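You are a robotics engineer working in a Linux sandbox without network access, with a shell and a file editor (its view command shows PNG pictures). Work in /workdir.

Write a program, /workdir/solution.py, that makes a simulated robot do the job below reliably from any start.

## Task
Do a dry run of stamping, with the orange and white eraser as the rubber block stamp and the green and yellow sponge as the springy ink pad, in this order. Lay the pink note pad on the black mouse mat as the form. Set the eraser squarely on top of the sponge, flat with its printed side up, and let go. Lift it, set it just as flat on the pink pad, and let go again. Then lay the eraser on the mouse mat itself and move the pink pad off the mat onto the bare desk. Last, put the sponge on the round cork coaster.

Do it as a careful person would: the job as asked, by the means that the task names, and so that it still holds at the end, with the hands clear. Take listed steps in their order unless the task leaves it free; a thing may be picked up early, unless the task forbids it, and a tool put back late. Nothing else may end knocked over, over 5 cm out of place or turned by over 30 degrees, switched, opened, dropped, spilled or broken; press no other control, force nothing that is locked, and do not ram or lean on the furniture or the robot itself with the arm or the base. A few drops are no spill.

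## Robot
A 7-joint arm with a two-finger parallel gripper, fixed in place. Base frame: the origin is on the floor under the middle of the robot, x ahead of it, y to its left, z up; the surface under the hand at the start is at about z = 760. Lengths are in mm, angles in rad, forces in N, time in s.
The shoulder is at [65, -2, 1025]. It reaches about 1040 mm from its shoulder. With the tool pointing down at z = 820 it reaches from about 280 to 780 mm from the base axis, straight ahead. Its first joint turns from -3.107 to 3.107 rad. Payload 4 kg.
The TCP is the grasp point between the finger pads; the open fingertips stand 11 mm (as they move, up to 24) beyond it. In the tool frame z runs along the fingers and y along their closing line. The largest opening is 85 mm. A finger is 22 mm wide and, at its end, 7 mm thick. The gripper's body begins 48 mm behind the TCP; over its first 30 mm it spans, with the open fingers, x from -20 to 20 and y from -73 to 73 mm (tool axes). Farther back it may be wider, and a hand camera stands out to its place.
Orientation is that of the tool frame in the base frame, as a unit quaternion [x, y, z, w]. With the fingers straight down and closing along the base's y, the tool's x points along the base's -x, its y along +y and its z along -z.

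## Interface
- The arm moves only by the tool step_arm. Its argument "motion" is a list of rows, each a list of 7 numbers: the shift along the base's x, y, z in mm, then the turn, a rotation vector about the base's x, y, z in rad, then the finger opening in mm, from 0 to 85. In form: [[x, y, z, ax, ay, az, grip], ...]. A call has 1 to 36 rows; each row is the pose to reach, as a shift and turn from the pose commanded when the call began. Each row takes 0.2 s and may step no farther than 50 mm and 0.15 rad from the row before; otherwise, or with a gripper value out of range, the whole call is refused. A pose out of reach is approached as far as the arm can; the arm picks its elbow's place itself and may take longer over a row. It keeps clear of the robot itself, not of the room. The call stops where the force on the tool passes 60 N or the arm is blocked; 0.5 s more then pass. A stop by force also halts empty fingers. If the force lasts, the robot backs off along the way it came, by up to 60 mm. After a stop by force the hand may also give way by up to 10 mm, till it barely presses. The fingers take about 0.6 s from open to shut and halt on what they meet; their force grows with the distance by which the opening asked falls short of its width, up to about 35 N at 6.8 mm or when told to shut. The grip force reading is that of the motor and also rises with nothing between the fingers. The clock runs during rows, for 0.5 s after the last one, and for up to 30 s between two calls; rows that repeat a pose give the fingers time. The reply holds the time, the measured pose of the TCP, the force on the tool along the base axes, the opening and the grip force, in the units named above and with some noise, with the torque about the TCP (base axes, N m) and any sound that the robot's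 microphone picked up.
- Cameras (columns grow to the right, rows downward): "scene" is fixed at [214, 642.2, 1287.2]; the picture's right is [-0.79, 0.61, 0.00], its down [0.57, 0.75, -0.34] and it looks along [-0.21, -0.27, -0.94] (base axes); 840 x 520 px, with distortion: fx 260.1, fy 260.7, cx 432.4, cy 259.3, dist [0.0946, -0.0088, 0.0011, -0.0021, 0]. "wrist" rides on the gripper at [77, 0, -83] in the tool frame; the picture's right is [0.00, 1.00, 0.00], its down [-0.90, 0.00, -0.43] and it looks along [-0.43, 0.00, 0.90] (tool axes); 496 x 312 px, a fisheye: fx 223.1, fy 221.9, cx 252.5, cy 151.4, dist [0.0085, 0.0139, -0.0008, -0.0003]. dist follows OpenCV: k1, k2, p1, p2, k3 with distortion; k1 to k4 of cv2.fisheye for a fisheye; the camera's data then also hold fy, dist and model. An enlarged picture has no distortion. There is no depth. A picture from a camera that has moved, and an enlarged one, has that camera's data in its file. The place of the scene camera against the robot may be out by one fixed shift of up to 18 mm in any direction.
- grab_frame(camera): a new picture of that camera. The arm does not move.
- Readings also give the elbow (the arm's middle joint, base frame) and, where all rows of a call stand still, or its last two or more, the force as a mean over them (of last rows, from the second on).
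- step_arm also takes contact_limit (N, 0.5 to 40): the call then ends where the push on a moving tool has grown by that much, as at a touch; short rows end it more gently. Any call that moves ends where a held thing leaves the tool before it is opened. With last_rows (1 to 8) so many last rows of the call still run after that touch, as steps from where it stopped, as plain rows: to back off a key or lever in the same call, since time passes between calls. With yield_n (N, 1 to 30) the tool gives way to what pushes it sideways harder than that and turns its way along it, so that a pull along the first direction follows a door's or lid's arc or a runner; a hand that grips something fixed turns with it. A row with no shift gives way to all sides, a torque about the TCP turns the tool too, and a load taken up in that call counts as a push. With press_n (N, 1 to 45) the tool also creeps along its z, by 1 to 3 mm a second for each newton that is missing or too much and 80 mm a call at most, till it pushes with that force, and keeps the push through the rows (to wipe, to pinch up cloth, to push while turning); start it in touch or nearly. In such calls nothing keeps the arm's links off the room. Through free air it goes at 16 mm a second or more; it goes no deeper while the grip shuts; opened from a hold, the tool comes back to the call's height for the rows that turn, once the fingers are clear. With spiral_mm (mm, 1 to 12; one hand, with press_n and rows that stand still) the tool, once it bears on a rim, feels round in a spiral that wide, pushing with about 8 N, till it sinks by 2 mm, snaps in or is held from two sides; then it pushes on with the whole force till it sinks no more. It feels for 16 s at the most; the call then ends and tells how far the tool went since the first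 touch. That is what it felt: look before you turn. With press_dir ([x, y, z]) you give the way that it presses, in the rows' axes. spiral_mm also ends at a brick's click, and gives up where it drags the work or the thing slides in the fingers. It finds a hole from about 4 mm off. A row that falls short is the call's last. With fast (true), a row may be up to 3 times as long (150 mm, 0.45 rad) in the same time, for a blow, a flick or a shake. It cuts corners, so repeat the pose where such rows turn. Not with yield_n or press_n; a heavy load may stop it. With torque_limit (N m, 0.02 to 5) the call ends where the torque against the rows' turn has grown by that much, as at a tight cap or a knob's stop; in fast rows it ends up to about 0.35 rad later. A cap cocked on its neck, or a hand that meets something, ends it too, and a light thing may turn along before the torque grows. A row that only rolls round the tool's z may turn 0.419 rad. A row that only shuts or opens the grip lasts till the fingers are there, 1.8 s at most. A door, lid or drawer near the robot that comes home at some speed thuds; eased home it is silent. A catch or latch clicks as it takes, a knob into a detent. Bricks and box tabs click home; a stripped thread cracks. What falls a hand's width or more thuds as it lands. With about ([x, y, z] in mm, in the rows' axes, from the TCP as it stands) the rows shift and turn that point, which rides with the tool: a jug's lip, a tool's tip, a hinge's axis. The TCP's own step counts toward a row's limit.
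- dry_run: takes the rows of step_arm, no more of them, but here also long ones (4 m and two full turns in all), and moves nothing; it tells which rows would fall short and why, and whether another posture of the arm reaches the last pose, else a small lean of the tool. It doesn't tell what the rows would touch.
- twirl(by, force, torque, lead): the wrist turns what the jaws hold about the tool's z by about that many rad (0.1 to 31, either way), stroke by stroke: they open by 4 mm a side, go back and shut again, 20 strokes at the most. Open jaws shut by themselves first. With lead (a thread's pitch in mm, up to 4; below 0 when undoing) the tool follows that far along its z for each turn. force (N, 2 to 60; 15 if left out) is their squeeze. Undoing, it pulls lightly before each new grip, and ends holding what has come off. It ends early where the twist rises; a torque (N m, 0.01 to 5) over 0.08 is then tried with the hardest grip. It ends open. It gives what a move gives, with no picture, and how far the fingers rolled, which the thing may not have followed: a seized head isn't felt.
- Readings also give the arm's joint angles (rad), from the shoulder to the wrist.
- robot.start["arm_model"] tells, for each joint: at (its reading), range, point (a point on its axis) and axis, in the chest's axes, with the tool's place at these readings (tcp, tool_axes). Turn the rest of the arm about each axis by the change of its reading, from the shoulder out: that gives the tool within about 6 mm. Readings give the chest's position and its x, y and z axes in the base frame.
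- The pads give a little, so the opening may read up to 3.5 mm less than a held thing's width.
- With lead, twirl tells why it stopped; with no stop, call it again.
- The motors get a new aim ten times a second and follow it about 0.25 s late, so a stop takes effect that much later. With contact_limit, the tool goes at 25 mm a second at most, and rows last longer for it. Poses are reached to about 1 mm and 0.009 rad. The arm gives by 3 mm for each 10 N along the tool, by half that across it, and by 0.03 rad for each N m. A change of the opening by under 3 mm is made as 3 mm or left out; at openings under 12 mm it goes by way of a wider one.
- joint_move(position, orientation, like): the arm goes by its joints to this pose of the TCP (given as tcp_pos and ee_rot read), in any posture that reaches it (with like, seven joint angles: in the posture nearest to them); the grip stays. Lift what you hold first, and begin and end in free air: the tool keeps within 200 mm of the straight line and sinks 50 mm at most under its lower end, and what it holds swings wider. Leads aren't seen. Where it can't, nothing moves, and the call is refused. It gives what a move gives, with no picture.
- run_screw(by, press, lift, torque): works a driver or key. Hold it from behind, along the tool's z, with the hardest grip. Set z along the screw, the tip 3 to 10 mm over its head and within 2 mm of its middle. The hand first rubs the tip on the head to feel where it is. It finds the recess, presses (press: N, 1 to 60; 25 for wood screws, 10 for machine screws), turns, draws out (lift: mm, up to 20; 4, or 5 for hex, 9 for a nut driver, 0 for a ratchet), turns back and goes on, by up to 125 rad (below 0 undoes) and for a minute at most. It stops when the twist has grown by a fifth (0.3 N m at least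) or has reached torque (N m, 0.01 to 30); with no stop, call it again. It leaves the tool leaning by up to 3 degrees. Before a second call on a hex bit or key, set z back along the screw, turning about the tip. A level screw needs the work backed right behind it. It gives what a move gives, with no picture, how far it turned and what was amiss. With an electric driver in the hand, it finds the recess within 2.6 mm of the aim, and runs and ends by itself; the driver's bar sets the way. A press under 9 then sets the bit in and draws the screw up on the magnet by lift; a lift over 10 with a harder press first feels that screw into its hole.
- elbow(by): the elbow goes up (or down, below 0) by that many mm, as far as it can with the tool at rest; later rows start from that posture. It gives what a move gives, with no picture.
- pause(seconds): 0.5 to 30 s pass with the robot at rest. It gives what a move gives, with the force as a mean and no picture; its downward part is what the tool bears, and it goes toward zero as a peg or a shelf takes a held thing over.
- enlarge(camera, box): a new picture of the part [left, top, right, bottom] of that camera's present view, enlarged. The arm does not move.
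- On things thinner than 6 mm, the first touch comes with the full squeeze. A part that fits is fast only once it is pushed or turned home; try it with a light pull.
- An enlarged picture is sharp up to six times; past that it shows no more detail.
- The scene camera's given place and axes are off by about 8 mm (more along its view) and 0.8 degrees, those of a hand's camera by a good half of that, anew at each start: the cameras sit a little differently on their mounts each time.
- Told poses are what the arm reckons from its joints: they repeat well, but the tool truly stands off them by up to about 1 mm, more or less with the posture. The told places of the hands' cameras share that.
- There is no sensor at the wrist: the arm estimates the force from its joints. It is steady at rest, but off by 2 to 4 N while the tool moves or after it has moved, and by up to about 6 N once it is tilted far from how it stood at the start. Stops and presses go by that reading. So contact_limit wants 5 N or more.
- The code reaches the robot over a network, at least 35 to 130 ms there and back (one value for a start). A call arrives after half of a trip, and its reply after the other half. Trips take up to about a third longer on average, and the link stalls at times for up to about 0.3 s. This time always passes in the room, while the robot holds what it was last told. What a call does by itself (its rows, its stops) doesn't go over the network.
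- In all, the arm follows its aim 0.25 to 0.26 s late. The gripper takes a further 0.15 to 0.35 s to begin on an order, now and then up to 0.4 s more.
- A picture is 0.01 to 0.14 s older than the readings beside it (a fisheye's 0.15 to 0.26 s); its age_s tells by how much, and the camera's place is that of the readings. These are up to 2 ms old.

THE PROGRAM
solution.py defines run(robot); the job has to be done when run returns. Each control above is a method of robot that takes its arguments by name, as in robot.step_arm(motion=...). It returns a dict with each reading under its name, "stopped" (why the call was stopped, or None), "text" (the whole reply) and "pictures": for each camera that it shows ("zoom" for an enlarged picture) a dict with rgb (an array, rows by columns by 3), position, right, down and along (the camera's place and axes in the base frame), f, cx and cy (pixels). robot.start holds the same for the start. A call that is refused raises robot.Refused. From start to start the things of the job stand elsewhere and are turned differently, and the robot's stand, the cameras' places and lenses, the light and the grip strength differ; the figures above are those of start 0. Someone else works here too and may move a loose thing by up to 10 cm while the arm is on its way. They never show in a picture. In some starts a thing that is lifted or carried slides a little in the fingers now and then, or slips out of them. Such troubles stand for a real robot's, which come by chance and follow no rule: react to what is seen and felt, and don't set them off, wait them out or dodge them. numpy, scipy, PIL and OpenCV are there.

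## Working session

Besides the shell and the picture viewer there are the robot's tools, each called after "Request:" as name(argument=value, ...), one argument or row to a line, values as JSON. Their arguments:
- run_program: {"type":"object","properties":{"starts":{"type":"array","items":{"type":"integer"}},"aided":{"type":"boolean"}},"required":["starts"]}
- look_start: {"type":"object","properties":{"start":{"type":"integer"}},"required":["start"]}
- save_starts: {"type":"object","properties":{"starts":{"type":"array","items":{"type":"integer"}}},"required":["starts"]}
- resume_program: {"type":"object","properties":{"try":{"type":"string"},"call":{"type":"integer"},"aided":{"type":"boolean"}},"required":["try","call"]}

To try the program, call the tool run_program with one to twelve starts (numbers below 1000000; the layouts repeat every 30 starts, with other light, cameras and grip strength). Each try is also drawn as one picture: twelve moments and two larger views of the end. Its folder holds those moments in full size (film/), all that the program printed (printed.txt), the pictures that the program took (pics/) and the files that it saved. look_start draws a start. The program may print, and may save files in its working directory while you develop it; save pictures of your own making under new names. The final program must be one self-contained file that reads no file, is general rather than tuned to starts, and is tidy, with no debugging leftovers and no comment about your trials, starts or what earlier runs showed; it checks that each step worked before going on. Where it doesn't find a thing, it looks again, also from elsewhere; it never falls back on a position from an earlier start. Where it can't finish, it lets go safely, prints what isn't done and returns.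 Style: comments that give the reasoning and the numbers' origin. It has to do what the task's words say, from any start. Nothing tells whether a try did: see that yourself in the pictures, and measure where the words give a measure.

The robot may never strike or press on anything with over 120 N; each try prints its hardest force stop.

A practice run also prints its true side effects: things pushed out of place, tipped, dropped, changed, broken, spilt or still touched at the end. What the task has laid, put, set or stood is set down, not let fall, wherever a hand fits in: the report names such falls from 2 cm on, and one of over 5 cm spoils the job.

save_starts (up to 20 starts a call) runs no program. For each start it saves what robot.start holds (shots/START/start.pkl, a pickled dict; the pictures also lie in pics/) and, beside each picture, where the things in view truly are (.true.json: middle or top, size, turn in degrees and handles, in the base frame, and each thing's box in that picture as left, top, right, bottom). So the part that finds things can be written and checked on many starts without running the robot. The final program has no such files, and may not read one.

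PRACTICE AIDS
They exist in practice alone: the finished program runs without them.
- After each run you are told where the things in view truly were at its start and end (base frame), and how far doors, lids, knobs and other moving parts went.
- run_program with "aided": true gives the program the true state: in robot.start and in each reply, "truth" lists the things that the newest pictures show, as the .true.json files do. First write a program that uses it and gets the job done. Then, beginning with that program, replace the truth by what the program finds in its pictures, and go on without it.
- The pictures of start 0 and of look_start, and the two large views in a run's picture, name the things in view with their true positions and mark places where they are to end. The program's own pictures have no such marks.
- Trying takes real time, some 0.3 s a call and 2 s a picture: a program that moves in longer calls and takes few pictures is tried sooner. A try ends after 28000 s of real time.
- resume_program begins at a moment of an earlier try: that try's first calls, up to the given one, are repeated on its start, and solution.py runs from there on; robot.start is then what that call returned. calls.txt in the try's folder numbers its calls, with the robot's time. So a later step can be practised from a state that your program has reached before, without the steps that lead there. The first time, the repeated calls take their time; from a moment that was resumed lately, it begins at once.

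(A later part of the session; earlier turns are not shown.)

```bash
cd /workdir && sed -n 1,420p dev/main.py
```

```text
"""A dry run of stamping: pad to mat, eraser to sponge, pad and mat, pad to desk, sponge to coaster.

Everything is found through the hand camera, which is first calibrated on the note pad. The pictures
are gathered in a height map of the desk, and grips, places and routes are chosen on that map. Each
step is looked at afterwards and done again if it did not come off.

Lengths are in mm and angles in rad, in the robot's base frame unless a comment says otherwise.
"""
from collections import namedtuple
from contextlib import suppress

import cv2
import numpy as np
from scipy import ndimage, sparse
from scipy.optimize import least_squares
from scipy.spatial.transform import Rotation


class Mishap(Exception):
    """Something went wrong that another attempt may put right."""


# ------------------------------------------------------------------------------------- geometry

UP = np.array([0.0, 0.0, 1.0])
QUARTER = np.pi / 2


def wrap(angle, period=2 * np.pi):
    return (angle + period / 2) % period - period / 2


def spin(yaw):
    return Rotation.from_rotvec(yaw * UP).as_matrix()


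def grid(*axes):
    return np.stack(np.meshgrid(*axes, indexing="ij"), -1).astype(float)


def disc(diameter):
    return cv2.getStructuringElement(cv2.MORPH_ELLIPSE, (int(diameter) | 1,) * 2)


def morph(mask, operation, diameter):
    return cv2.morphologyEx(mask.astype(np.uint8), operation, disc(diameter)) > 0


class Pose(namedtuple("Pose", "pos axes")):
    """A place, and axes as the columns of a matrix."""

    def apply(self, points):
        return self.pos + points @ self.axes.T

    def local(self, points):
        return (points - self.pos) @ self.axes

    def then(self, other):
        return Pose(self.apply(other.pos), self.axes @ other.axes)

    def inverse(self):
        return Pose(self.local(np.zeros(3)), self.axes.T)

    def shifted(self, by):
        return Pose(self.pos + by, self.axes)

    def distance(self, other):
        return np.linalg.norm((self.pos - other.pos)[:2])

    @property
    def yaw(self):
        return np.arctan2(self.axes[1, 0], self.axes[0, 0])


# --------------------------------------------------------------------------------------- seeing

# Parts of the hand camera's 496 x 312 picture to enlarge: all of it, what lies ahead of the fingers,
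# what lies about them, and the very middle.
WIDE, AHEAD, CLOSE, NARROW = [0, 0, 496, 312], [70, 0, 435, 190], [115, 15, 390, 290], [160, 60, 345, 245]


def white_balance(view, pad):
    """Gains that give the desk top its usual colour. Round the pad, it is the brightest and yellowest thing."""
    around = pad.apply(grid(*[np.arange(-150, 151, 3)] * 2, [0])[:, :, 0])
    r, g, b = cv2.split(cv2.GaussianBlur(view.sample(view.rgb, around), (0, 0), 1.0) + 2)
    red, blue = np.log(r / g), np.log(b / g)
    wood = (red > -0.15) & (red < 0.5) & (blue < -0.25) & (blue > -0.8) & (r < 250)
    if not wood.any():
        return np.ones(3)
    wood &= g >= 0.95 * np.percentile(g[wood], 95)
    wood &= blue <= np.percentile(blue[wood], 40)
    return np.exp([0.19 - np.median(red[wood]), 0, -0.45 - np.median(blue[wood])])


class View:
    """An enlarged, hence undistorted, picture of the hand camera."""

    def __init__(self, picture, mount, gains):
        self.rgb = picture["rgb"].astype(np.float32)
        self.f, self.centre = picture["f"], np.array([picture["cx"], picture["cy"]])
        self.told = Pose(np.array(picture["position"]),
                         np.column_stack([picture[axis] for axis in ("right", "down", "along")]))
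        self.correct(mount)
        smooth = cv2.GaussianBlur(self.rgb, (0, 0), 1.0) + 2
        self.clipped = smooth[..., 0] > 252     # overexposed, so that gains would mean nothing
        self.r, self.g, self.b = cv2.split(np.where(self.clipped[..., None], smooth, smooth * np.float32(gains)))
        # Log ratios of the colours change little with shadow and exposure.
        self.red, self.blue = np.log(self.r / self.g), np.log(self.b / self.g)
        # The desk top is the brightest yellowish thing about, so it gives the scale of brightness.
        self.yellowish = (((self.red > 0.05) | self.clipped) & (self.red < 0.45)
                          & (self.blue < -0.3) & (self.blue > -0.75))
        self.light = self.g / np.percentile(self.g[self.yellowish] if self.yellowish.any() else self.g, 95)

    def correct(self, mount):
        """Allow for how the camera truly sits: a shift and a rotation vector in its own axes."""
        self.camera = self.told.then(Pose(mount[:3], Rotation.from_rotvec(mount[3:]).as_matrix()))

    def project(self, points):
        ahead = self.camera.local(points)
        return ahead[..., :2] / np.maximum(ahead[..., 2:], 1.0) * self.f + self.centre

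    def rays(self, pixels):
        return np.column_stack([(pixels - self.centre) / self.f, np.ones(len(pixels))]) @ self.camera.axes.T

    def onto(self, pixels, z):
        """The points at height z that these pixels show."""
        rays = self.rays(pixels)
        return self.camera.pos + rays * (z - self.camera.pos[2]) / np.minimum(rays[:, 2:], -1e-3)

    def sample(self, image, points):
        """The image's values at a 2-d array of points; 0 outside the picture."""
        at = self.project(points).astype(np.float32)
        return cv2.remap(image.astype(np.float32), at[..., 0], at[..., 1], cv2.INTER_LINEAR)

    def grain(self, point):
        """The size of a pixel at that point."""
        return np.linalg.norm(point - self.camera.pos) / self.f


# Colours as (red, blue) log ratios: desk and cork (0.2, -0.48), floor (0.1, -0.1), pad (0.3, 0.05),
# sleeve (0.6, -1), sponge (-0.35, -0.3). The mat has a fifth of the desk's brightness.
def wooden(view):
    return view.yellowish & (view.light > 0.35)


def black(view):
    return view.light < 0.35


def orange(view):
    # The glossy sleeve mirrors white and purple light, but stays redder than wood or pad.
    return (((view.red > 0.39) & (view.red < 1.1) & (view.blue < np.minimum(2 * view.red - 1, 0.15)) & (view.g > 14))
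            | (view.clipped & (view.red > 0.28) & (view.blue < -0.5)))


def green(view):
    return (view.red < -0.13) & (view.red > -0.9) & (view.blue < -0.13)


def pink(view):
    # Glare washes the paper out; differences of the colours survive that better than their ratios.
    # Among dark things it is overexposed, and is then told from desk and floor by its blue alone.
    red, blue = view.r - view.g, view.b - view.g
    return (((red + blue > np.minimum(26, 0.28 * view.g)) & (blue > -0.25 * red) & (blue < 0.9 * red)
             & (view.red < 0.65) & (view.g > 35)) | (view.clipped & (blue > -1)))


class Thing:
    """A flat thing. Its pose is the middle of its underside, with x along its length.

    It is known by the coloured part of its top: `face` is the size of that, `shift` its place along
    x and `corner` the radius of its corners. `squeeze` is how far below its width the fingers are
    asked to shut, and `lean` the lean of the tool that suits it best.
    """

    def __init__(self, name, size, colour, face=None, shift=0.0, corner=0.0, squeeze=7.0, lean=0.0):
        self.name, self.size, self.colour = name, np.array(size, float), colour
        self.squeeze, self.lean, self.height = squeeze, lean, size[2]
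        self.face = np.array(face or size[:2], float)
        self.middle = np.array([shift, 0, self.height])
        self.sole = grid(*(np.linspace(-side / 2, side / 2, 7) for side in size[:2]), [0]).reshape(-1, 3)
        # Sixteen points on the straight part of each edge of the face, and their outward normals.
        self.normals = np.repeat([[1.0, 0, 0], [-1, 0, 0], [0, 1, 0], [0, -1, 0]], 16, axis=0)
        half = np.r_[self.face / 2, 0]
        along = np.cross(UP, self.normals) * np.tile(np.linspace(-1, 1, 16), 4)[:, None]
        self.rim = self.middle + self.normals * half + along * (half - corner - 2)


# The sizes are those measured on the things. The fingers reach their full force 7 mm under a rigid
# thing's width; the sponge holds with about 7 N when squashed by a third. Upright fingers hold a thin
# thing with the whole width of their tips; the coaster is so far off that the sponge's have to lean.
PAD = Thing("note pad", (76, 76, 10), pink)
ERASER = Thing("eraser", (62, 22, 12), orange, face=(38, 22.4), shift=-11)
SPONGE = Thing("sponge", (96, 66, 32), green, face=(94.6, 65), corner=7, squeeze=22, lean=0.61)
MAT = Thing("mouse mat", (320, 274, 3), black, corner=20)
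COASTER = Thing("coaster", (100, 100, 6), wooden)
DESK = Thing("bare desk", (0, 0, 0), wooden)

# `fit` is the share of the rim at which an edge was seen; `edges` are those pixels, for all the rim.
Sighting = namedtuple("Sighting", "pose fit edges seen")


def find_edges(view, thing, pose, colour, reach):
    """Across each rim point, the innermost strong edge within `reach` that has the colour inside.

    An edge farther out would be the foot of a side or a shadow.
    """
    pixel = view.grain(pose.pos)
    steps = np.arange(-reach - 4 * pixel, reach + 4 * pixel, pixel / 3)
    lines = pose.apply(thing.rim[:, None] + steps[:, None] * thing.normals[:, None])
    slope = ndimage.gaussian_filter1d(view.sample(view.rgb, lines), 2.5, axis=1, order=1, mode="nearest")
    slope = np.linalg.norm(slope, axis=2)
    inside = np.roll(view.sample(colour, lines), 9, axis=1) > 0.5       # three pixels farther in
    peaks = (inside & (slope >= np.roll(slope, 1, 1)) & (slope > np.roll(slope, -1, 1))
             & (np.abs(steps) < reach + pixel) & (slope > 0.6))
    strength = np.where(peaks, slope, 0)
    first = (strength > 0.5 * strength.max(1, keepdims=True)).argmax(1)
    return view.project(lines[np.arange(len(first)), first]), peaks.any(1)


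def misfit(view, thing, pose, edges):
    """How far outside the rim each edge pixel lies, in the plane of the face."""
    eye, rays = pose.local(view.camera.pos), view.rays(edges) @ pose.axes
    hits = eye + rays * (thing.height - eye[2]) / rays[:, 2:]
    return ((hits - thing.rim) * thing.normals).sum(1)


def track(view, thing, guess, height_doubt=2.0):
    """Fit the level face to the picture's edges, from a guess that is a few mm off at most."""
    doubt, colour = np.array([20, 20, height_doubt, 0.3]), thing.colour(view)

    def posed(x):
        return Pose(guess.pos + x[:3] * doubt[:3], spin(guess.yaw + x[3] * doubt[3]))

    def residuals(x):
        off = misfit(view, thing, posed(x), edges)[seen]
        return np.r_[off / np.sqrt(1 + 4 * np.abs(off) / reach), 0.4 * x]      # stray edges count less

    x = np.zeros(4)
    for reach in (1.5 + 0.06 * thing.face[1], 0.8 + 0.03 * thing.face[1], 1.2):
        edges, seen = find_edges(view, thing, posed(x), colour, reach)
        x = least_squares(residuals, x, method="lm").x
    pose = posed(x)
    seen &= np.abs(misfit(view, thing, pose, edges)) < 0.4 + view.grain(pose.pos)
    # The colour has to fill the face and to end at its rim; a patch of lit keys does neither.
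    inner, outer = view.sample(colour, pose.apply(np.array([
        thing.middle + 0.6 * (thing.rim - thing.middle), thing.rim + (4 + thing.height / 2) * thing.normals])))
    return Sighting(pose, seen.mean() * (inner.mean() > 0.5 > outer.mean()), edges, seen)


def stands_out_white(view, sleeve):
    """How well a white block shows ahead of a sleeve; `sleeve` is the pose of the middle of its top.

    White is much bluer than the desk. So is the floor past its edge, but that goes on beyond the block.
    """
    # The block lies 19 to 42 ahead and is 22 wide. Fingers often hide its far end, so the near one counts more.
    on_it = grid(np.geomspace(2, 18, 9) + 19, [-5, 5], [0]).reshape(-1, 3)
    white = view.b * (view.red < 0.22) * (view.blue > -0.3)
    inner, beside = view.sample(white, sleeve.apply(np.array([on_it, on_it * [1, 4, 0]])))
    return np.minimum(inner, np.abs(inner - beside)).mean()


def guesses(view, thing, level):
    """Poses to fit from, for each patch of the thing's colour, if it lay at height `level`."""
    patches = morph(thing.colour(view), cv2.MORPH_OPEN, 3).astype(np.uint8)
    for outline in cv2.findContours(patches, cv2.RETR_EXTERNAL, cv2.CHAIN_APPROX_SIMPLE)[0]:
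        if cv2.contourArea(outline) < 25:
            continue
        points = view.onto(outline[:, 0].astype(float), level + thing.height)
        middle, sides, degrees = cv2.minAreaRect(points[:, :2].astype(np.float32))
        yaw = np.radians(degrees) + QUARTER * (sides[1] > sides[0])
        missing = thing.face - sorted(sides, reverse=True)
        if (np.abs(missing) > 0.55 * thing.face).any():
            continue
        patch = Pose(np.r_[middle, level + thing.height], spin(yaw))
        if thing is ERASER:     # its x points to the white end
            patch = max(patch, Pose(patch.pos, spin(yaw + np.pi)), key=lambda pose: stands_out_white(view, pose))
        # A patch of the wrong size is partly hidden or takes in a side: one of its corners is true.
        for shift in grid(*([-m / 2, m / 2] if abs(m) > 5 else [0] for m in missing), [0]).reshape(-1, 3):
            yield Pose(patch.apply(shift - thing.middle), patch.axes)


def has_white_end(view, pose):
    """Whether bare rubber shows beside the sleeve: in any light it is less red by 0.4, and bluer."""
    patch = grid(np.linspace(-7, 7, 8), np.linspace(-8, 8, 5), [0]).reshape(-1, 3) + ERASER.middle
    both = pose.apply(np.array([patch, patch + [ERASER.size[0] / 2, 0, 0]]))
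    red, blue = (np.diff(np.median(view.sample(ratio, both), axis=1))[0] for ratio in (view.red, view.blue))
    return red < -0.35 and blue > 0.1


def best_sighting(view, thing, poses, height_doubt=2.0):
    """The best fit from these poses, or None if not even two sides' worth of edge is there."""
    sightings = [track(view, thing, pose, height_doubt) for pose in poses]
    good = [s for s in sightings if s.fit > 0.45 and (thing is not ERASER or has_white_end(view, s.pose))]
    return max(good, key=lambda s: s.fit, default=None)


def confirms(view, thing, pose):
    """Whether a partly hidden thing is where it should be: a piece of an edge each way will do."""
    sighting = track(view, thing, pose, height_doubt=4)
    # Print and grain make edges too, so only those count past which the colour ends: at once, or below the side.
    past = thing.rim + 5 * thing.normals
    ends = view.sample(thing.colour(view), sighting.pose.apply(np.array([past, past * [1, 1, 0]]))).min(0) < 0.5
    return sighting.pose.distance(pose) < 6 and (sighting.seen & ends).reshape(2, -1).sum(1).min() >= 4


def shows_print(view, pose):
    """Whether the top of the sleeve bears letters: strokes under 6 mm wide, a quarter darker than it."""
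    top = grid(np.arange(-16, 16, 0.3), np.arange(-8, 8, 0.3), [0])[:, :, 0] + ERASER.middle
    red = np.log(view.sample(cv2.GaussianBlur(view.rgb[..., 0], (0, 0), 0.7), pose.apply(top)) + 5)
    return np.percentile(cv2.morphologyEx(red, cv2.MORPH_BLACKHAT, disc(6 / 0.3)), 92) > 0.08


def solve_mount(views, sightings, level=None):
    """Find how the camera sits on the hand from views of the note pad, and the desk's height with it.

    Returns the mount, the pad's pose and the rms misfit. The mount is off by some 5 mm and 0.01 rad.
    """
    doubt = np.array([5, 5, 5, 0.01, 0.01, 0.01])
    first = sightings[0].pose

    def residuals(x):
        parts = [x[:6], [0 if level is None else 10 * (x[8] - level)]]
        for view, sighting in zip(views, sightings):
            view.correct(x[:6] * doubt)
            alike = wrap(x[9] - sighting.pose.yaw, QUARTER)         # the pad is square
            pose = Pose(x[6:9], spin(sighting.pose.yaw + alike))
            parts.append(misfit(view, PAD, pose, sighting.edges)[sighting.seen] / 2)
        return np.concatenate(parts)

    fit = least_squares(residuals, np.r_[np.zeros(6), first.pos, first.yaw], x_scale="jac")
    return fit.x[:6] * doubt, Pose(fit.x[6:9], spin(fit.x[9])), 2 * np.sqrt(np.mean(fit.fun[7:] ** 2))


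def front_edge(view, pad):
    """A frame on the desk's front edge, with y inward: the longest border of wood this side of the pad."""
    wood = morph(wooden(view), cv2.MORPH_OPEN, 3)
    border = np.argwhere(wood & ~morph(wood, cv2.MORPH_ERODE, 3))[:, ::-1].astype(float)
    points = view.onto(border, pad.pos[2]) - pad.pos
    points = points[np.linalg.norm(points, axis=1) < 500]
    inward = [spin(azimuth(pad.pos) + turn)[:, 0] for turn in np.arange(-1.1, 1.1, 0.008)]
    depths = np.arange(-300, 0, 3.0)
    votes = np.array([np.histogram(points @ normal, depths)[0] for normal in inward])
    which, row = np.unravel_index(votes.argmax(), votes.shape)
    line = points[np.abs(points @ inward[which] - depths[row] - 1.5) < 4]
    if len(line) < 100:
        raise Mishap("the desk's front edge is not to be seen")
    along = np.linalg.svd(line - line.mean(0), full_matrices=False)[2][0]
    along *= np.sign(np.cross(UP, along) @ inward[which])
    foot = line.mean(0) - along * (line.mean(0) @ along)
    return Pose(pad.pos + foot, spin(np.arctan2(along[1], along[0])))


# ------------------------------------------------------------------------------------- the desk

class Desk:
    """A map of the desk top, and where the things of the job were last seen."""

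    CELL = 2.0
    CORNER = np.array([-800.0, -100.0])     # of the map, in the frame of the front edge
    # What is not seen to be bare is taken to be as high as what stands there: the keyboard (32) on
    # the desk, the mouse (44) on the mat, the computer beyond the mat. Narrow marks are cables.
    ON_DESK, ON_MAT, BEYOND_MAT, CABLE = 33.0, 45.0, 450.0, 7.0
    # The monitor's screen hangs over the desk from this depth and height on; from BACK on lie its
    # foot, cables and other clutter, where the hand has no business.
    SCREEN_DEPTH, SCREEN_HEIGHT, BACK = 345.0, 165.0, 420.0

    def __init__(self, frame):
        self.frame, self.level = frame, frame.pos[2]
        self.local = grid(np.arange(self.CORNER[0], 800, self.CELL),
                          np.arange(self.CORNER[1], 500, self.CELL), [0])[:, :, 0]
        self.points, self.depth = frame.apply(self.local), self.local[..., 1]
        self.bare_wood, self.bare_mat = np.zeros(self.depth.shape, bool), np.ones(self.depth.shape, bool)
        self.mouse, self.poses = self.ON_MAT, {}
        self.doubtful = set()       # things that seem to have moved and have not been seen whole since

    def cells(self, points):
        index = np.rint((self.frame.local(points)[..., :2] - self.CORNER) / self.CELL).astype(int)
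        return tuple(np.moveaxis(np.clip(index, 0, np.array(self.depth.shape) - 1), -1, 0))

    def cover(self, thing, margin=0.0, pose=None):
        """The cells under a thing."""
        offset = np.abs((pose or self.poses[thing]).local(self.points)[..., :2])
        if thing is COASTER:
            return np.linalg.norm(offset, axis=-1) <= thing.size[0] / 2 + margin
        return (offset <= thing.size[:2] / 2 + margin).all(-1)

    def hidden(self, view, things):
        """The cells that these things keep the camera from seeing."""
        mask = np.zeros(self.depth.shape, np.uint8)
        for thing, pose in things.items():
            corners = pose.apply(np.vstack([thing.sole, thing.sole + thing.height * UP]))
            shade = self.cells(view.onto(view.project(corners), self.level + MAT.height))
            cv2.fillConvexPoly(mask, cv2.convexHull(np.column_stack(shade[::-1]).astype(np.int32)), 1)
        return morph(mask, cv2.MORPH_DILATE, 10 / self.CELL)

    def beyond_mat(self):
        """How far each cell lies past the end of the mat that is away from the keyboard's side."""
        middle = self.frame.local(self.poses[MAT].pos)[0]
        return np.sign(middle) * (self.local[..., 0] - middle) - MAT.size[0] / 2

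    def heights(self, without=()):
        """The height of each cell over the desk top; 0 also in front of the desk."""
        mat = self.cover(MAT)
        unknown = ~np.where(mat, self.bare_mat, self.bare_wood) & (self.depth > 0)
        heights = self.CABLE * morph(unknown, cv2.MORPH_OPEN, 5 / self.CELL)
        solid = np.select([mat, self.beyond_mat() > 0], [self.mouse, self.BEYOND_MAT], self.ON_DESK)
        heights = np.where(morph(unknown, cv2.MORPH_OPEN, 22 / self.CELL), solid, heights)
        return np.maximum(heights, self.known_heights(without)).astype(np.float32)

    def known_heights(self, without):
        """Those of the mat and the things of the job alone."""
        return np.max([self.cover(thing) * (pose.pos[2] + thing.height - self.level)
                       for thing, pose in self.poses.items() if thing not in without], axis=0)

    def suppose(self, thing, pose):
        """Enter a pose that is only reckoned, or fitted to a partial view."""
        self.poses[thing] = pose
        self.doubtful.add(thing)
```

```bash
cd /workdir && sed -n 420,800p dev/main.py
```

```text
    def note(self, thing, pose):
        """Enter a sure sighting. A thing that lies low has nothing else under it."""
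        self.poses[thing] = pose
        self.doubtful.discard(thing)
        if pose.pos[2] < self.level + MAT.height + 1:
            under = self.cover(thing, 3)
            self.bare_wood |= under
            self.bare_mat |= under

    def see_wood(self, view):
        """A cell is bare once any picture has shown wood there; others may have had it hidden."""
        near = np.linalg.norm(self.points - view.camera.pos, axis=-1) < 2.2 * view.f     # pixels under 2.2 mm
        self.bare_wood |= near & (view.sample(wooden(view), self.points) > 0.5)

    def see_things(self, view, held=None):
        """Note which of the three loose things the picture shows, and return them."""
        seen = []
        for thing in (SPONGE, PAD, ERASER):     # the eraser last: it may lie on the others
            if thing is held:
                continue
            others = (thing, held, ERASER)
            heights, ground = self.heights(without=others), self.known_heights(without=others)
            poses = []
            # A guess holds good if it lies at the height of what the map has under it. Where the map
            # is not sure that it is bare, the thing may as well lie on what is known to be there.
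            for level in (0, COASTER.height, MAT.height + PAD.height, self.ON_DESK):
                for pose in guesses(view, thing, self.level + level):
                    under = self.cells(pose.apply(thing.sole * 0.6))
                    rises = {np.median(heights[under]) - level, np.median(ground[under]) - level}
                    poses += [pose.shifted(rise * UP) for rise in rises if -2 < rise < 5]
            poses = [pose for pose in poses if -30 < self.frame.local(pose.pos)[1] < self.BACK]
            sighting, old = best_sighting(view, thing, poses, height_doubt=0), self.poses.get(thing)
            # A lone corner fits several poses, so where it can, a partial view only confirms a sure sighting.
            # Farther from the old pose than anybody would move the thing, it is taken for a chance likeness.
            if sighting and sighting.fit > 0.7:
                self.note(thing, sighting.pose)
            elif not old or thing in self.doubtful or not confirms(view, thing, old):
                if not old or not sighting or sighting.pose.distance(old) > 150:
                    continue
                self.suppose(thing, sighting.pose)
            seen.append(thing)
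        return seen

    def find_mat(self, view):
        """Roughly, as the black rectangle of its size that is best framed by wood."""
        dark, wood = (view.sample(colour(view), self.points)[::2, ::2] for colour in (black, wooden))
        offsets = grid(*[np.arange(-220, 221, 2 * self.CELL)] * 2, [0])[:, :, 0]
        best = (0.6, None)      # a mat in full view scores about 1.7
        for turn in np.arange(-0.4, 0.41, 0.05):
            outside = (np.abs(offsets @ spin(turn))[..., :2] - MAT.size[:2] / 2).max(-1)
            inside, border = (mask / mask.sum() for mask in (outside < 0, np.abs(outside - 7) < 7))
            score = (cv2.filter2D(dark - 2 * wood, -1, inside, borderType=cv2.BORDER_CONSTANT)
                     + cv2.filter2D(wood, -1, border, borderType=cv2.BORDER_CONSTANT))
            if score.max() > best[0]:
                middle = self.points[::2, ::2][np.unravel_index(score.argmax(), score.shape)]
                best = (score.max(), Pose(middle, spin(self.frame.yaw + turn)))
        return best[1]

    def see_mat(self, view):
        """Map what stands on the mat, besides the things of the job.

        The mouse is as black as the cloth, but bluer, and it has an outline where the cloth is even.
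        """
        points, grain = self.points + MAT.height * UP, view.grain(self.poses[MAT].pos)
        smooth = cv2.GaussianBlur(view.rgb, (0, 0), 2 / grain) + 2
        blue = view.sample(np.log(smooth[..., 2] / smooth[..., 1]), points)
        slope = view.sample(np.hypot(*np.gradient(np.log(view.g + 6))), points)
        things = {thing: pose for thing, pose in self.poses.items() if thing is not MAT}
        cloth = self.cover(MAT, -8) & ~self.hidden(view, things)
        bluish = cloth & (blue > np.median(blue[cloth]) + 0.1)
        # White is the maker's print on the cloth, unless it is a glint beside a wide bluish patch.
        white = view.sample((view.light > 0.4) & (np.abs(view.red) < 0.25) & (view.blue < 0), points) > 0.1
        glints = morph(morph(bluish & ~white, cv2.MORPH_OPEN, 20 / self.CELL), cv2.MORPH_DILATE, 36 / self.CELL)
        cloth &= ~morph(white & ~glints, cv2.MORPH_DILATE, 10 / self.CELL)
        edges = cloth & (slope > 4 * np.median(slope[cloth]))
        # Coloured light makes the cloth bluer too, but without edges.
        odd = edges | (cloth & bluish & morph(edges, cv2.MORPH_DILATE, 16 / self.CELL))
        odd = ndimage.binary_fill_holes(morph(odd, cv2.MORPH_CLOSE, 14 / self.CELL))
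        # The outline has gaps; the hull of a thick patch and the edges round it closes them.
        cores, count = ndimage.label(morph(odd, cv2.MORPH_OPEN, 28 / self.CELL))
        hulls = np.zeros(odd.shape, np.uint8)
        for core in range(1, count + 1):
            body = np.argwhere(odd & morph(cores == core, cv2.MORPH_DILATE, 30 / self.CELL))
            # What is seen of it may be its top, which stands a tenth nearer to the camera than it seems.
            body = np.vstack([body, 0.9 * body + 0.1 * np.array(self.cells(view.camera.pos))])
            cv2.fillConvexPoly(hulls, cv2.convexHull(np.rint(body[:, ::-1]).astype(np.int32)), 1)
        # The last 6 mm of a rounded black thing fade into the cloth.
        self.bare_mat = ~odd & ~morph(hulls, cv2.MORPH_DILATE, 12 / self.CELL)
        # Being rounded, it has its full height only some 14 mm inside that rim.
        self.mouse = np.minimum(10 + 2.5 * self.CELL * ndimage.distance_transform_edt(~self.bare_mat), self.ON_MAT)

    def see_coaster(self, view):
        """Whether the picture shows the coaster, or a strip of it where it was seen last; notes its place.

        Cork has the desk's colour, but is several times as speckled.
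        """
        brightness = np.log(view.rgb[..., 1] + 8)
        speckle = np.abs(cv2.GaussianBlur(brightness, (0, 0), 0.8) - cv2.GaussianBlur(brightness, (0, 0), 2.5))
        speckle = cv2.medianBlur(np.clip(4000 * speckle, 0, 255).astype(np.uint8), 11)
        # Small dark spots belong to the cork. Cables and the edges of things would look speckled too.
        spots = ndimage.label(~wooden(view), np.ones((3, 3)))[0]
        wood = morph((spots == 0) | (np.bincount(spots.ravel()) < 60)[spots], cv2.MORPH_ERODE, 9)
        if not wood.any():
            return False
        cork = speckle > 2.2 * np.percentile(speckle[wood], 30) + 8
        evidence = view.sample(wood * np.where(cork, 1, -1), self.points + COASTER.height * UP)
        kernel = disc(COASTER.size[0] / self.CELL).astype(np.float32)
        # The score is the share of the disc that shows cork, less the share that shows plain wood.
        score = np.where(self.depth < self.BACK, cv2.filter2D(evidence, -1, kernel / kernel.sum()), -1)
        best = Pose(self.points[np.unravel_index(score.argmax(), score.shape)], self.frame.axes)
        old = self.poses.get(COASTER)
        before = score[self.cells(old.pos)] if old else 0
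        # A partial view fits many places, so it only counts against the old one where it is far better.
        if score.max() > 0.9 or score.max() > max(before, 0) + (0.35 if old else 0.5):
            self.note(COASTER, best)
            return True
        return before > 0.01

    def places(self, thing, support):
        """The poses in which a thing may be set on a support."""
        base = self.free_spot(thing, support) if support in (MAT, DESK) else self.poses[support]
        # Any turn suits the round coaster; elsewhere the sides are set parallel, on the sponge lengthwise.
        step = np.pi / 12 if support is COASTER else QUARTER if PAD in (thing, support) else np.pi
        return [base.then(Pose(support.height * UP, spin(turn))) for turn in np.arange(0, 6.2, step)]

    def free_spot(self, thing, support):
        """The nearest spot on the mat or the bare desk with room for a thing and the fingers."""
        free = (np.abs(self.heights(without=(thing,)) - support.height) < 1) & (self.depth > -3)
        # The hand needs more room than the fingers beside the computer and under the monitor.
        free &= (self.beyond_mat() < -30) & (self.depth < 300)
        if support is DESK:     # well off the mat, and out of the way of the sponge and the fingers round it
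            free &= ~self.cover(MAT, 15) & ~self.cover(COASTER, 40)
        room = ndimage.distance_transform_edt(free) * self.CELL
        footprint = (100, 76) if thing is PAD else (62, 50)     # with the open fingers
        room = ndimage.minimum_filter(room, (np.array(footprint) // self.CELL).astype(int) | 1)
        if room.max() == 0:
            raise Mishap(f"there is no room on the {support.name}")
        # A long way is a risk too: a mm more to spare is worth 25 mm of it.
        score = np.minimum(room, 15) - np.linalg.norm(self.points - self.poses[thing].pos, axis=-1) / 25
        score[room == 0] = -np.inf
        return Pose(self.points[np.unravel_index(score.argmax(), score.shape)], self.frame.axes)

    def rests_on(self, thing, support):
        """Whether a thing was last seen where the task wants it."""
        pose, base = self.poses[thing], self.frame if support is DESK else self.poses[support]
        top = base.pos[2] + support.height
        # It would not lie flat with a rim on anything higher. The eraser does not count: it lies on top.
        highest = self.level + self.known_heights(without=(thing, ERASER))[self.cover(thing, 3)].max()
        if abs(pose.pos[2] - top) > 4 or highest > top + 1:
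            return False
        if support is DESK:
            return True
        if support is MAT:
            return not (self.cover(thing) & ~self.cover(MAT)).any()
        # "Squarely": in the middle, and lengthwise along the sponge.
        askew = support is SPONGE and abs(wrap(pose.yaw - base.yaw, np.pi)) > 0.15
        return pose.distance(base) < (20 if support is COASTER else 10) and not askew

    def route(self, thing, outline, start, goal, turn):
        """Points 10 mm apart along the way on which a thing would come to least harm if it slipped out.

        That way keeps over level, low ground, off the front edge and away from the monitor at the back.
        """
        cell, depth, points = 2 * self.CELL, self.depth[::2, ::2], self.points[::2, ::2]
        heights = np.minimum(self.heights(without=(thing,)), 60)[::2, ::2]
        swept = np.vstack([outline @ spin(start.yaw - self.frame.yaw + t).T for t in np.linspace(0, turn, 9)])
        kernel = np.zeros((41, 41), np.uint8)
        cv2.fillConvexPoly(kernel, cv2.convexHull(np.rint(swept[:, 1::-1] / cell + 20).astype(np.int32)), 1)
        top = cv2.dilate(heights, cv2.dilate(kernel, disc(16 / cell)))
        bottom = cv2.erode(heights, disc(thing.size[0] / 2 / cell))
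        # It would tumble off a step, and worst off the mouse; a fall off the desk could not be put right at all.
        ground = (top - bottom) / 3 + top / 20 + 15 * (top > 40)
        cost = (1 + ground + np.maximum(depth - 180, 0) / 10 + np.exp(np.minimum(45 - depth, 60) / 10)).ravel()
        index = np.arange(cost.size).reshape(heights.shape)
        pairs = [(index[1:], index[:-1], 1), (index[:, 1:], index[:, :-1], 1),
                 (index[1:, 1:], index[:-1, :-1], 2 ** 0.5), (index[1:, :-1], index[:-1, 1:], 2 ** 0.5)]
        graph = sum(sparse.csr_matrix((length * (cost[a] + cost[b]).ravel(), (a.ravel(), b.ravel())), (cost.size,) * 2)
                    for a, b, length in pairs)
        first, last = (index[tuple(i // 2 for i in self.cells(pose.pos))] for pose in (start, goal))
        toward_goal = sparse.csgraph.dijkstra(graph, directed=False, indices=last, return_predecessors=True)[1]
        nodes = [first]
        while nodes[-1] != last:
            nodes.append(toward_goal[nodes[-1]])
        path = ndimage.gaussian_filter1d(points.reshape(-1, 3)[nodes], 2, axis=0, mode="nearest")
        path = np.vstack([start.pos, path[2:-2], goal.pos])[:, :2]
        run = np.r_[0, np.cumsum(np.linalg.norm(np.diff(path, axis=0), axis=1))]
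        marks = np.linspace(0, run[-1], int(run[-1] / 10) + 2)
        return np.column_stack([np.interp(marks, run, axis) for axis in path.T] + [np.full(len(marks), self.level)])


# -------------------------------------------------------------------------------------- the arm

# From the robot's description.
SHOULDER = np.array([60.0, 0.0, 1025.0])
UPPER_ARM, FOREARM = 421.0, 314.0
WRIST = 309.0                               # from the wrist's middle to the TCP
REACH = 720.0                               # from the shoulder to the wrist; 735 with a straight elbow
CAMERA = np.array([77.0, 0.0, -83.0])       # in the tool frame
LOOK_DOWN = 0.445                           # the lean at which the camera looks straight down
WIDEST = 85.0                               # opening of the fingers
WIDEST_ROLL = 2.3                           # of the hand at work; the last joint's limit is 3.05
DESK_LEVEL = 760.0                          # roughly; it is measured before anything is picked up


def azimuth(point):
    return np.arctan2(point[1] - SHOULDER[1], point[0] - SHOULDER[0])


def tool_axes(yaw, lean):
    """The fingers close level; the camera's side faces `yaw`, and the fingers lean toward it."""
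    c, s = np.cos(lean), np.sin(lean)
    return spin(yaw) @ np.array([[c, 0, s], [0, -1, 0], [s, 0, -c]])


def lean_of(tool):
    return np.arctan2(tool.axes[2, 0], -tool.axes[2, 2])


def facing(tool):
    """How far the camera's side is turned from straight outward: about the last joint's angle."""
    return wrap(tool.yaw - azimuth(tool.pos))


def stretch(tool):
    return np.linalg.norm(tool.apply(-WRIST * UP) - SHOULDER)


def bend(tool):
    """How far the wrist is bent down from the forearm's line, and how far aside, with the elbow up.

    It must not be straightened and bent back up: the last joints would wind themselves to their limits.
    """
    wrist, length = tool.apply(-WRIST * UP), stretch(tool)
    cosine = (length ** 2 + FOREARM ** 2 - UPPER_ARM ** 2) / (2 * length * FOREARM)
    forearm = np.arccos((SHOULDER - wrist)[2] / length) - np.arccos(min(cosine, 1))     # from straight down
    out, aside, up = tool.axes[:, 2] @ spin(azimuth(wrist))
    return forearm - np.arctan2(out, -up), np.arcsin(aside)


def eased(tool, least=0.3):
    """The pose with as much less lean as it takes to keep the wrist bent down."""
    while bend(tool)[0] < least and lean_of(tool) > 0.02:
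        tool = Pose(tool.pos, tool_axes(tool.yaw, lean_of(tool) - 0.02))
    return tool


def fingertip(opening):
    """How far the fingertips stand beyond the TCP: they swing on links of 57 mm, 24 beyond at most."""
    return 24 - 57.15 + np.sqrt(57.15 ** 2 - (opening / 2 - 5.5) ** 2)


def hand_outline(opening):
    """Points on the hand, in the tool frame."""
    tip, y = fingertip(opening), opening / 2
    parts = [grid([-11, 0, 11], [y, y + 7], [tip]),                     # fingertip
             grid([-11, 0, 11], [y + 11], [tip - 12]),                  # the finger's sloping back
             grid([-11, 0, 11], [y, y + 18], [tip - 24]),
             grid([-14, 0, 14], [y, y + 14, y + 27], [tip - 37]),       # knuckle
             grid([-20, 20], [0, 35, 73], [-48]),                       # body
             grid([-45, 95], [0, 45], [-83]),                           # camera
             grid([-45, 45], [0, 45], [-200, -WRIST])]                  # wrist
    half = np.vstack([part.reshape(-1, 3) for part in parts])
    return np.vstack([half, half * [1, -1, 1]])


class Grip:
    """A way to hold a thing; `tool` is the tool's pose in the thing's frame."""

    def __init__(self, thing, quarters, lean):
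        self.thing, self.width = thing, thing.size[1 - quarters % 2]
        self.opening, self.shut = min(self.width + 16, WIDEST), self.width - thing.squeeze
        # The fingers reach as far down the sides as they can without touching what lies under them.
        # The sponge is high enough to leave more, since it gives and its fingers shut farther.
        tip, spare = fingertip(self.width if thing is not SPONGE else self.shut), 5 if thing is SPONGE else 1.3
        axes = tool_axes(quarters * QUARTER, lean)
        pos = -axes[:, 2] * (tip - thing.height / 2)
        pos[2] = spare + tip * np.cos(lean) + 11 * np.sin(lean)
        self.tool = Pose(pos, axes)
        self.cost = 10 * abs(lean - thing.lean) + (self.width - thing.size[1]) / 8

    def outline(self, opening):
        """Points on the hand and the thing, in the thing's frame."""
        return np.vstack([self.tool.apply(hand_outline(opening)), self.thing.sole])


def swing(grip, start, goal):
    """The turn that takes a held thing from one pose to another within the last joint's range."""
    first, last = start.then(grip.tool), goal.then(grip.tool)
    return facing(last) - facing(first) + wrap(azimuth(last.pos) - azimuth(first.pos))


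def turning(path, start, turn):
    """Level poses along a path, turning evenly."""
    return [Pose(pos, spin(start.yaw + part)) for pos, part in zip(path, np.linspace(0, turn, len(path)))]


class Arm:
    """Moves of the tool, given as poses whose closing line is level."""

    def __init__(self, robot):
        self.robot, self.opening, self.gains = robot, WIDEST, np.ones(3)
        self.read(robot.start)

    def read(self, reply):
        self.tool = Pose(np.array(reply["tcp_pos"]), Rotation.from_quat(reply["ee_rot"]).as_matrix())
        self.width, self.force = reply["grip_width"], reply["grip_force"]
        joints = reply["joint angles"]
        self.swivel, self.roll = joints[2], joints[4] + joints[6]       # of the elbow, and of the hand

    def rows(self, poses, speed):
        """Tool poses 0.2 s apart. The yaw goes the way round that keeps the last joint in its range."""
        keys = np.array([[*p.pos, facing(p), lean_of(p)] for p in [self.tool, *poses]])
        # Near half a turn, only the joints tell which way round the hand is wound.
        wound = np.r_[True, np.abs(keys[1:, 3]) > WIDEST_ROLL + 0.3]
        keys[wound, 3] = self.roll + wrap(keys[wound, 3] - self.roll)
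        keys[:, 3] += np.unwrap([azimuth(key) for key in keys])
        steps = np.diff(keys, axis=0)
        time = np.r_[0, np.cumsum(np.maximum(np.linalg.norm(steps[:, :3], axis=1) / (0.2 * speed),
                                             np.linalg.norm(steps[:, 3:], axis=1) / 0.13) + 1e-6)]
        ticks = np.linspace(0, time[-1], int(time[-1]) + 2)[1:]
        rows = np.column_stack([np.interp(ticks, time, column) for column in keys.T])
        return [Pose(row[:3], tool_axes(*row[3:])) for row in rows]

    def move(self, *poses, speed=200.0, feel=False):
        """Go through these poses. With `feel`, stop at a touch, and return whether there was one."""
        rows = self.rows(poses, speed)
        rows += rows[-1:] * 3       # arm and camera each lag by 0.25 s: a picture has to find both at rest
        for first in range(0, len(rows), 36):
            motion = [[*(row.pos - self.tool.pos).tolist(),
                       *Rotation.from_matrix(row.axes @ self.tool.axes.T).as_rotvec().tolist(), float(self.opening)]
                      for row in rows[first:first + 36]]
            # 6 N is just clear of the force estimate's drift.
            reply = self.robot.step_arm(motion=motion, **({"contact_limit": 6} if feel else {}))
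            self.read(reply)
            if reply["stopped"]:
                if feel:
                    return True
                raise Mishap(reply["stopped"])
        if np.linalg.norm(self.tool.pos - poses[-1].pos) > 8:
            raise Mishap("the arm fell short of its aim")
        return False

    def glide(self, *poses):
        """Go through poses in free air with an empty hand, wrist bent and elbow up."""
        if abs(self.swivel) > 0.6:
            self.read(self.robot.elbow(by=200))
        # The same posture can be had with the first and third joints both half round, close to their limits.
        if abs(self.swivel) > 2 and abs(self.roll) < WIDEST_ROLL:
            self.read(self.robot.joint_move(position=self.tool.pos.tolist(),
                                            orientation=Rotation.from_matrix(self.tool.axes).as_quat().tolist(),
                                            like=[float(azimuth(self.tool.pos)), 0, 0, 2, 0, 1, self.roll]))
        least = min(0.3, bend(self.tool)[0], bend(poses[-1])[0])
        self.move(*[eased(row, least) for row in self.rows(poses, 200)[:-1]], poses[-1])

    def fingers(self, opening):
        self.opening = opening
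        self.read(self.robot.step_arm(motion=[[0, 0, 0, 0, 0, 0, float(opening)]]))

    def holds(self, grip):
        """Empty fingers stop at the opening asked and report under 1 N; the soft sponge gives 4 N or more."""
        return self.force > 2 and self.width < grip.width + 3

    def withdraw(self, distance):
        """Back out along the tool's axis, the one way in which the hand sweeps no new room."""
        self.move(self.tool.shifted(-distance * self.tool.axes[:, 2]), speed=120)

    def look(self, box, mount):
        return View(self.robot.enlarge(camera="wrist", box=box)["pictures"]["zoom"], mount, self.gains)


def viewpoint(target, height, yaw, lean=LOOK_DOWN):
    """The tool pose from which the camera looks at a point from `height` above it."""
    axes = tool_axes(yaw, lean)
    camera = target + height * (UP - np.tan(lean - LOOK_DOWN) * spin(yaw)[:, 0])
    return Pose(camera - axes @ CAMERA, axes)


# -------------------------------------------------------------------------------------- the job

STEPS = [(PAD, MAT), (ERASER, SPONGE), (ERASER, PAD), (ERASER, MAT), (PAD, DESK), (SPONGE, COASTER)]
```

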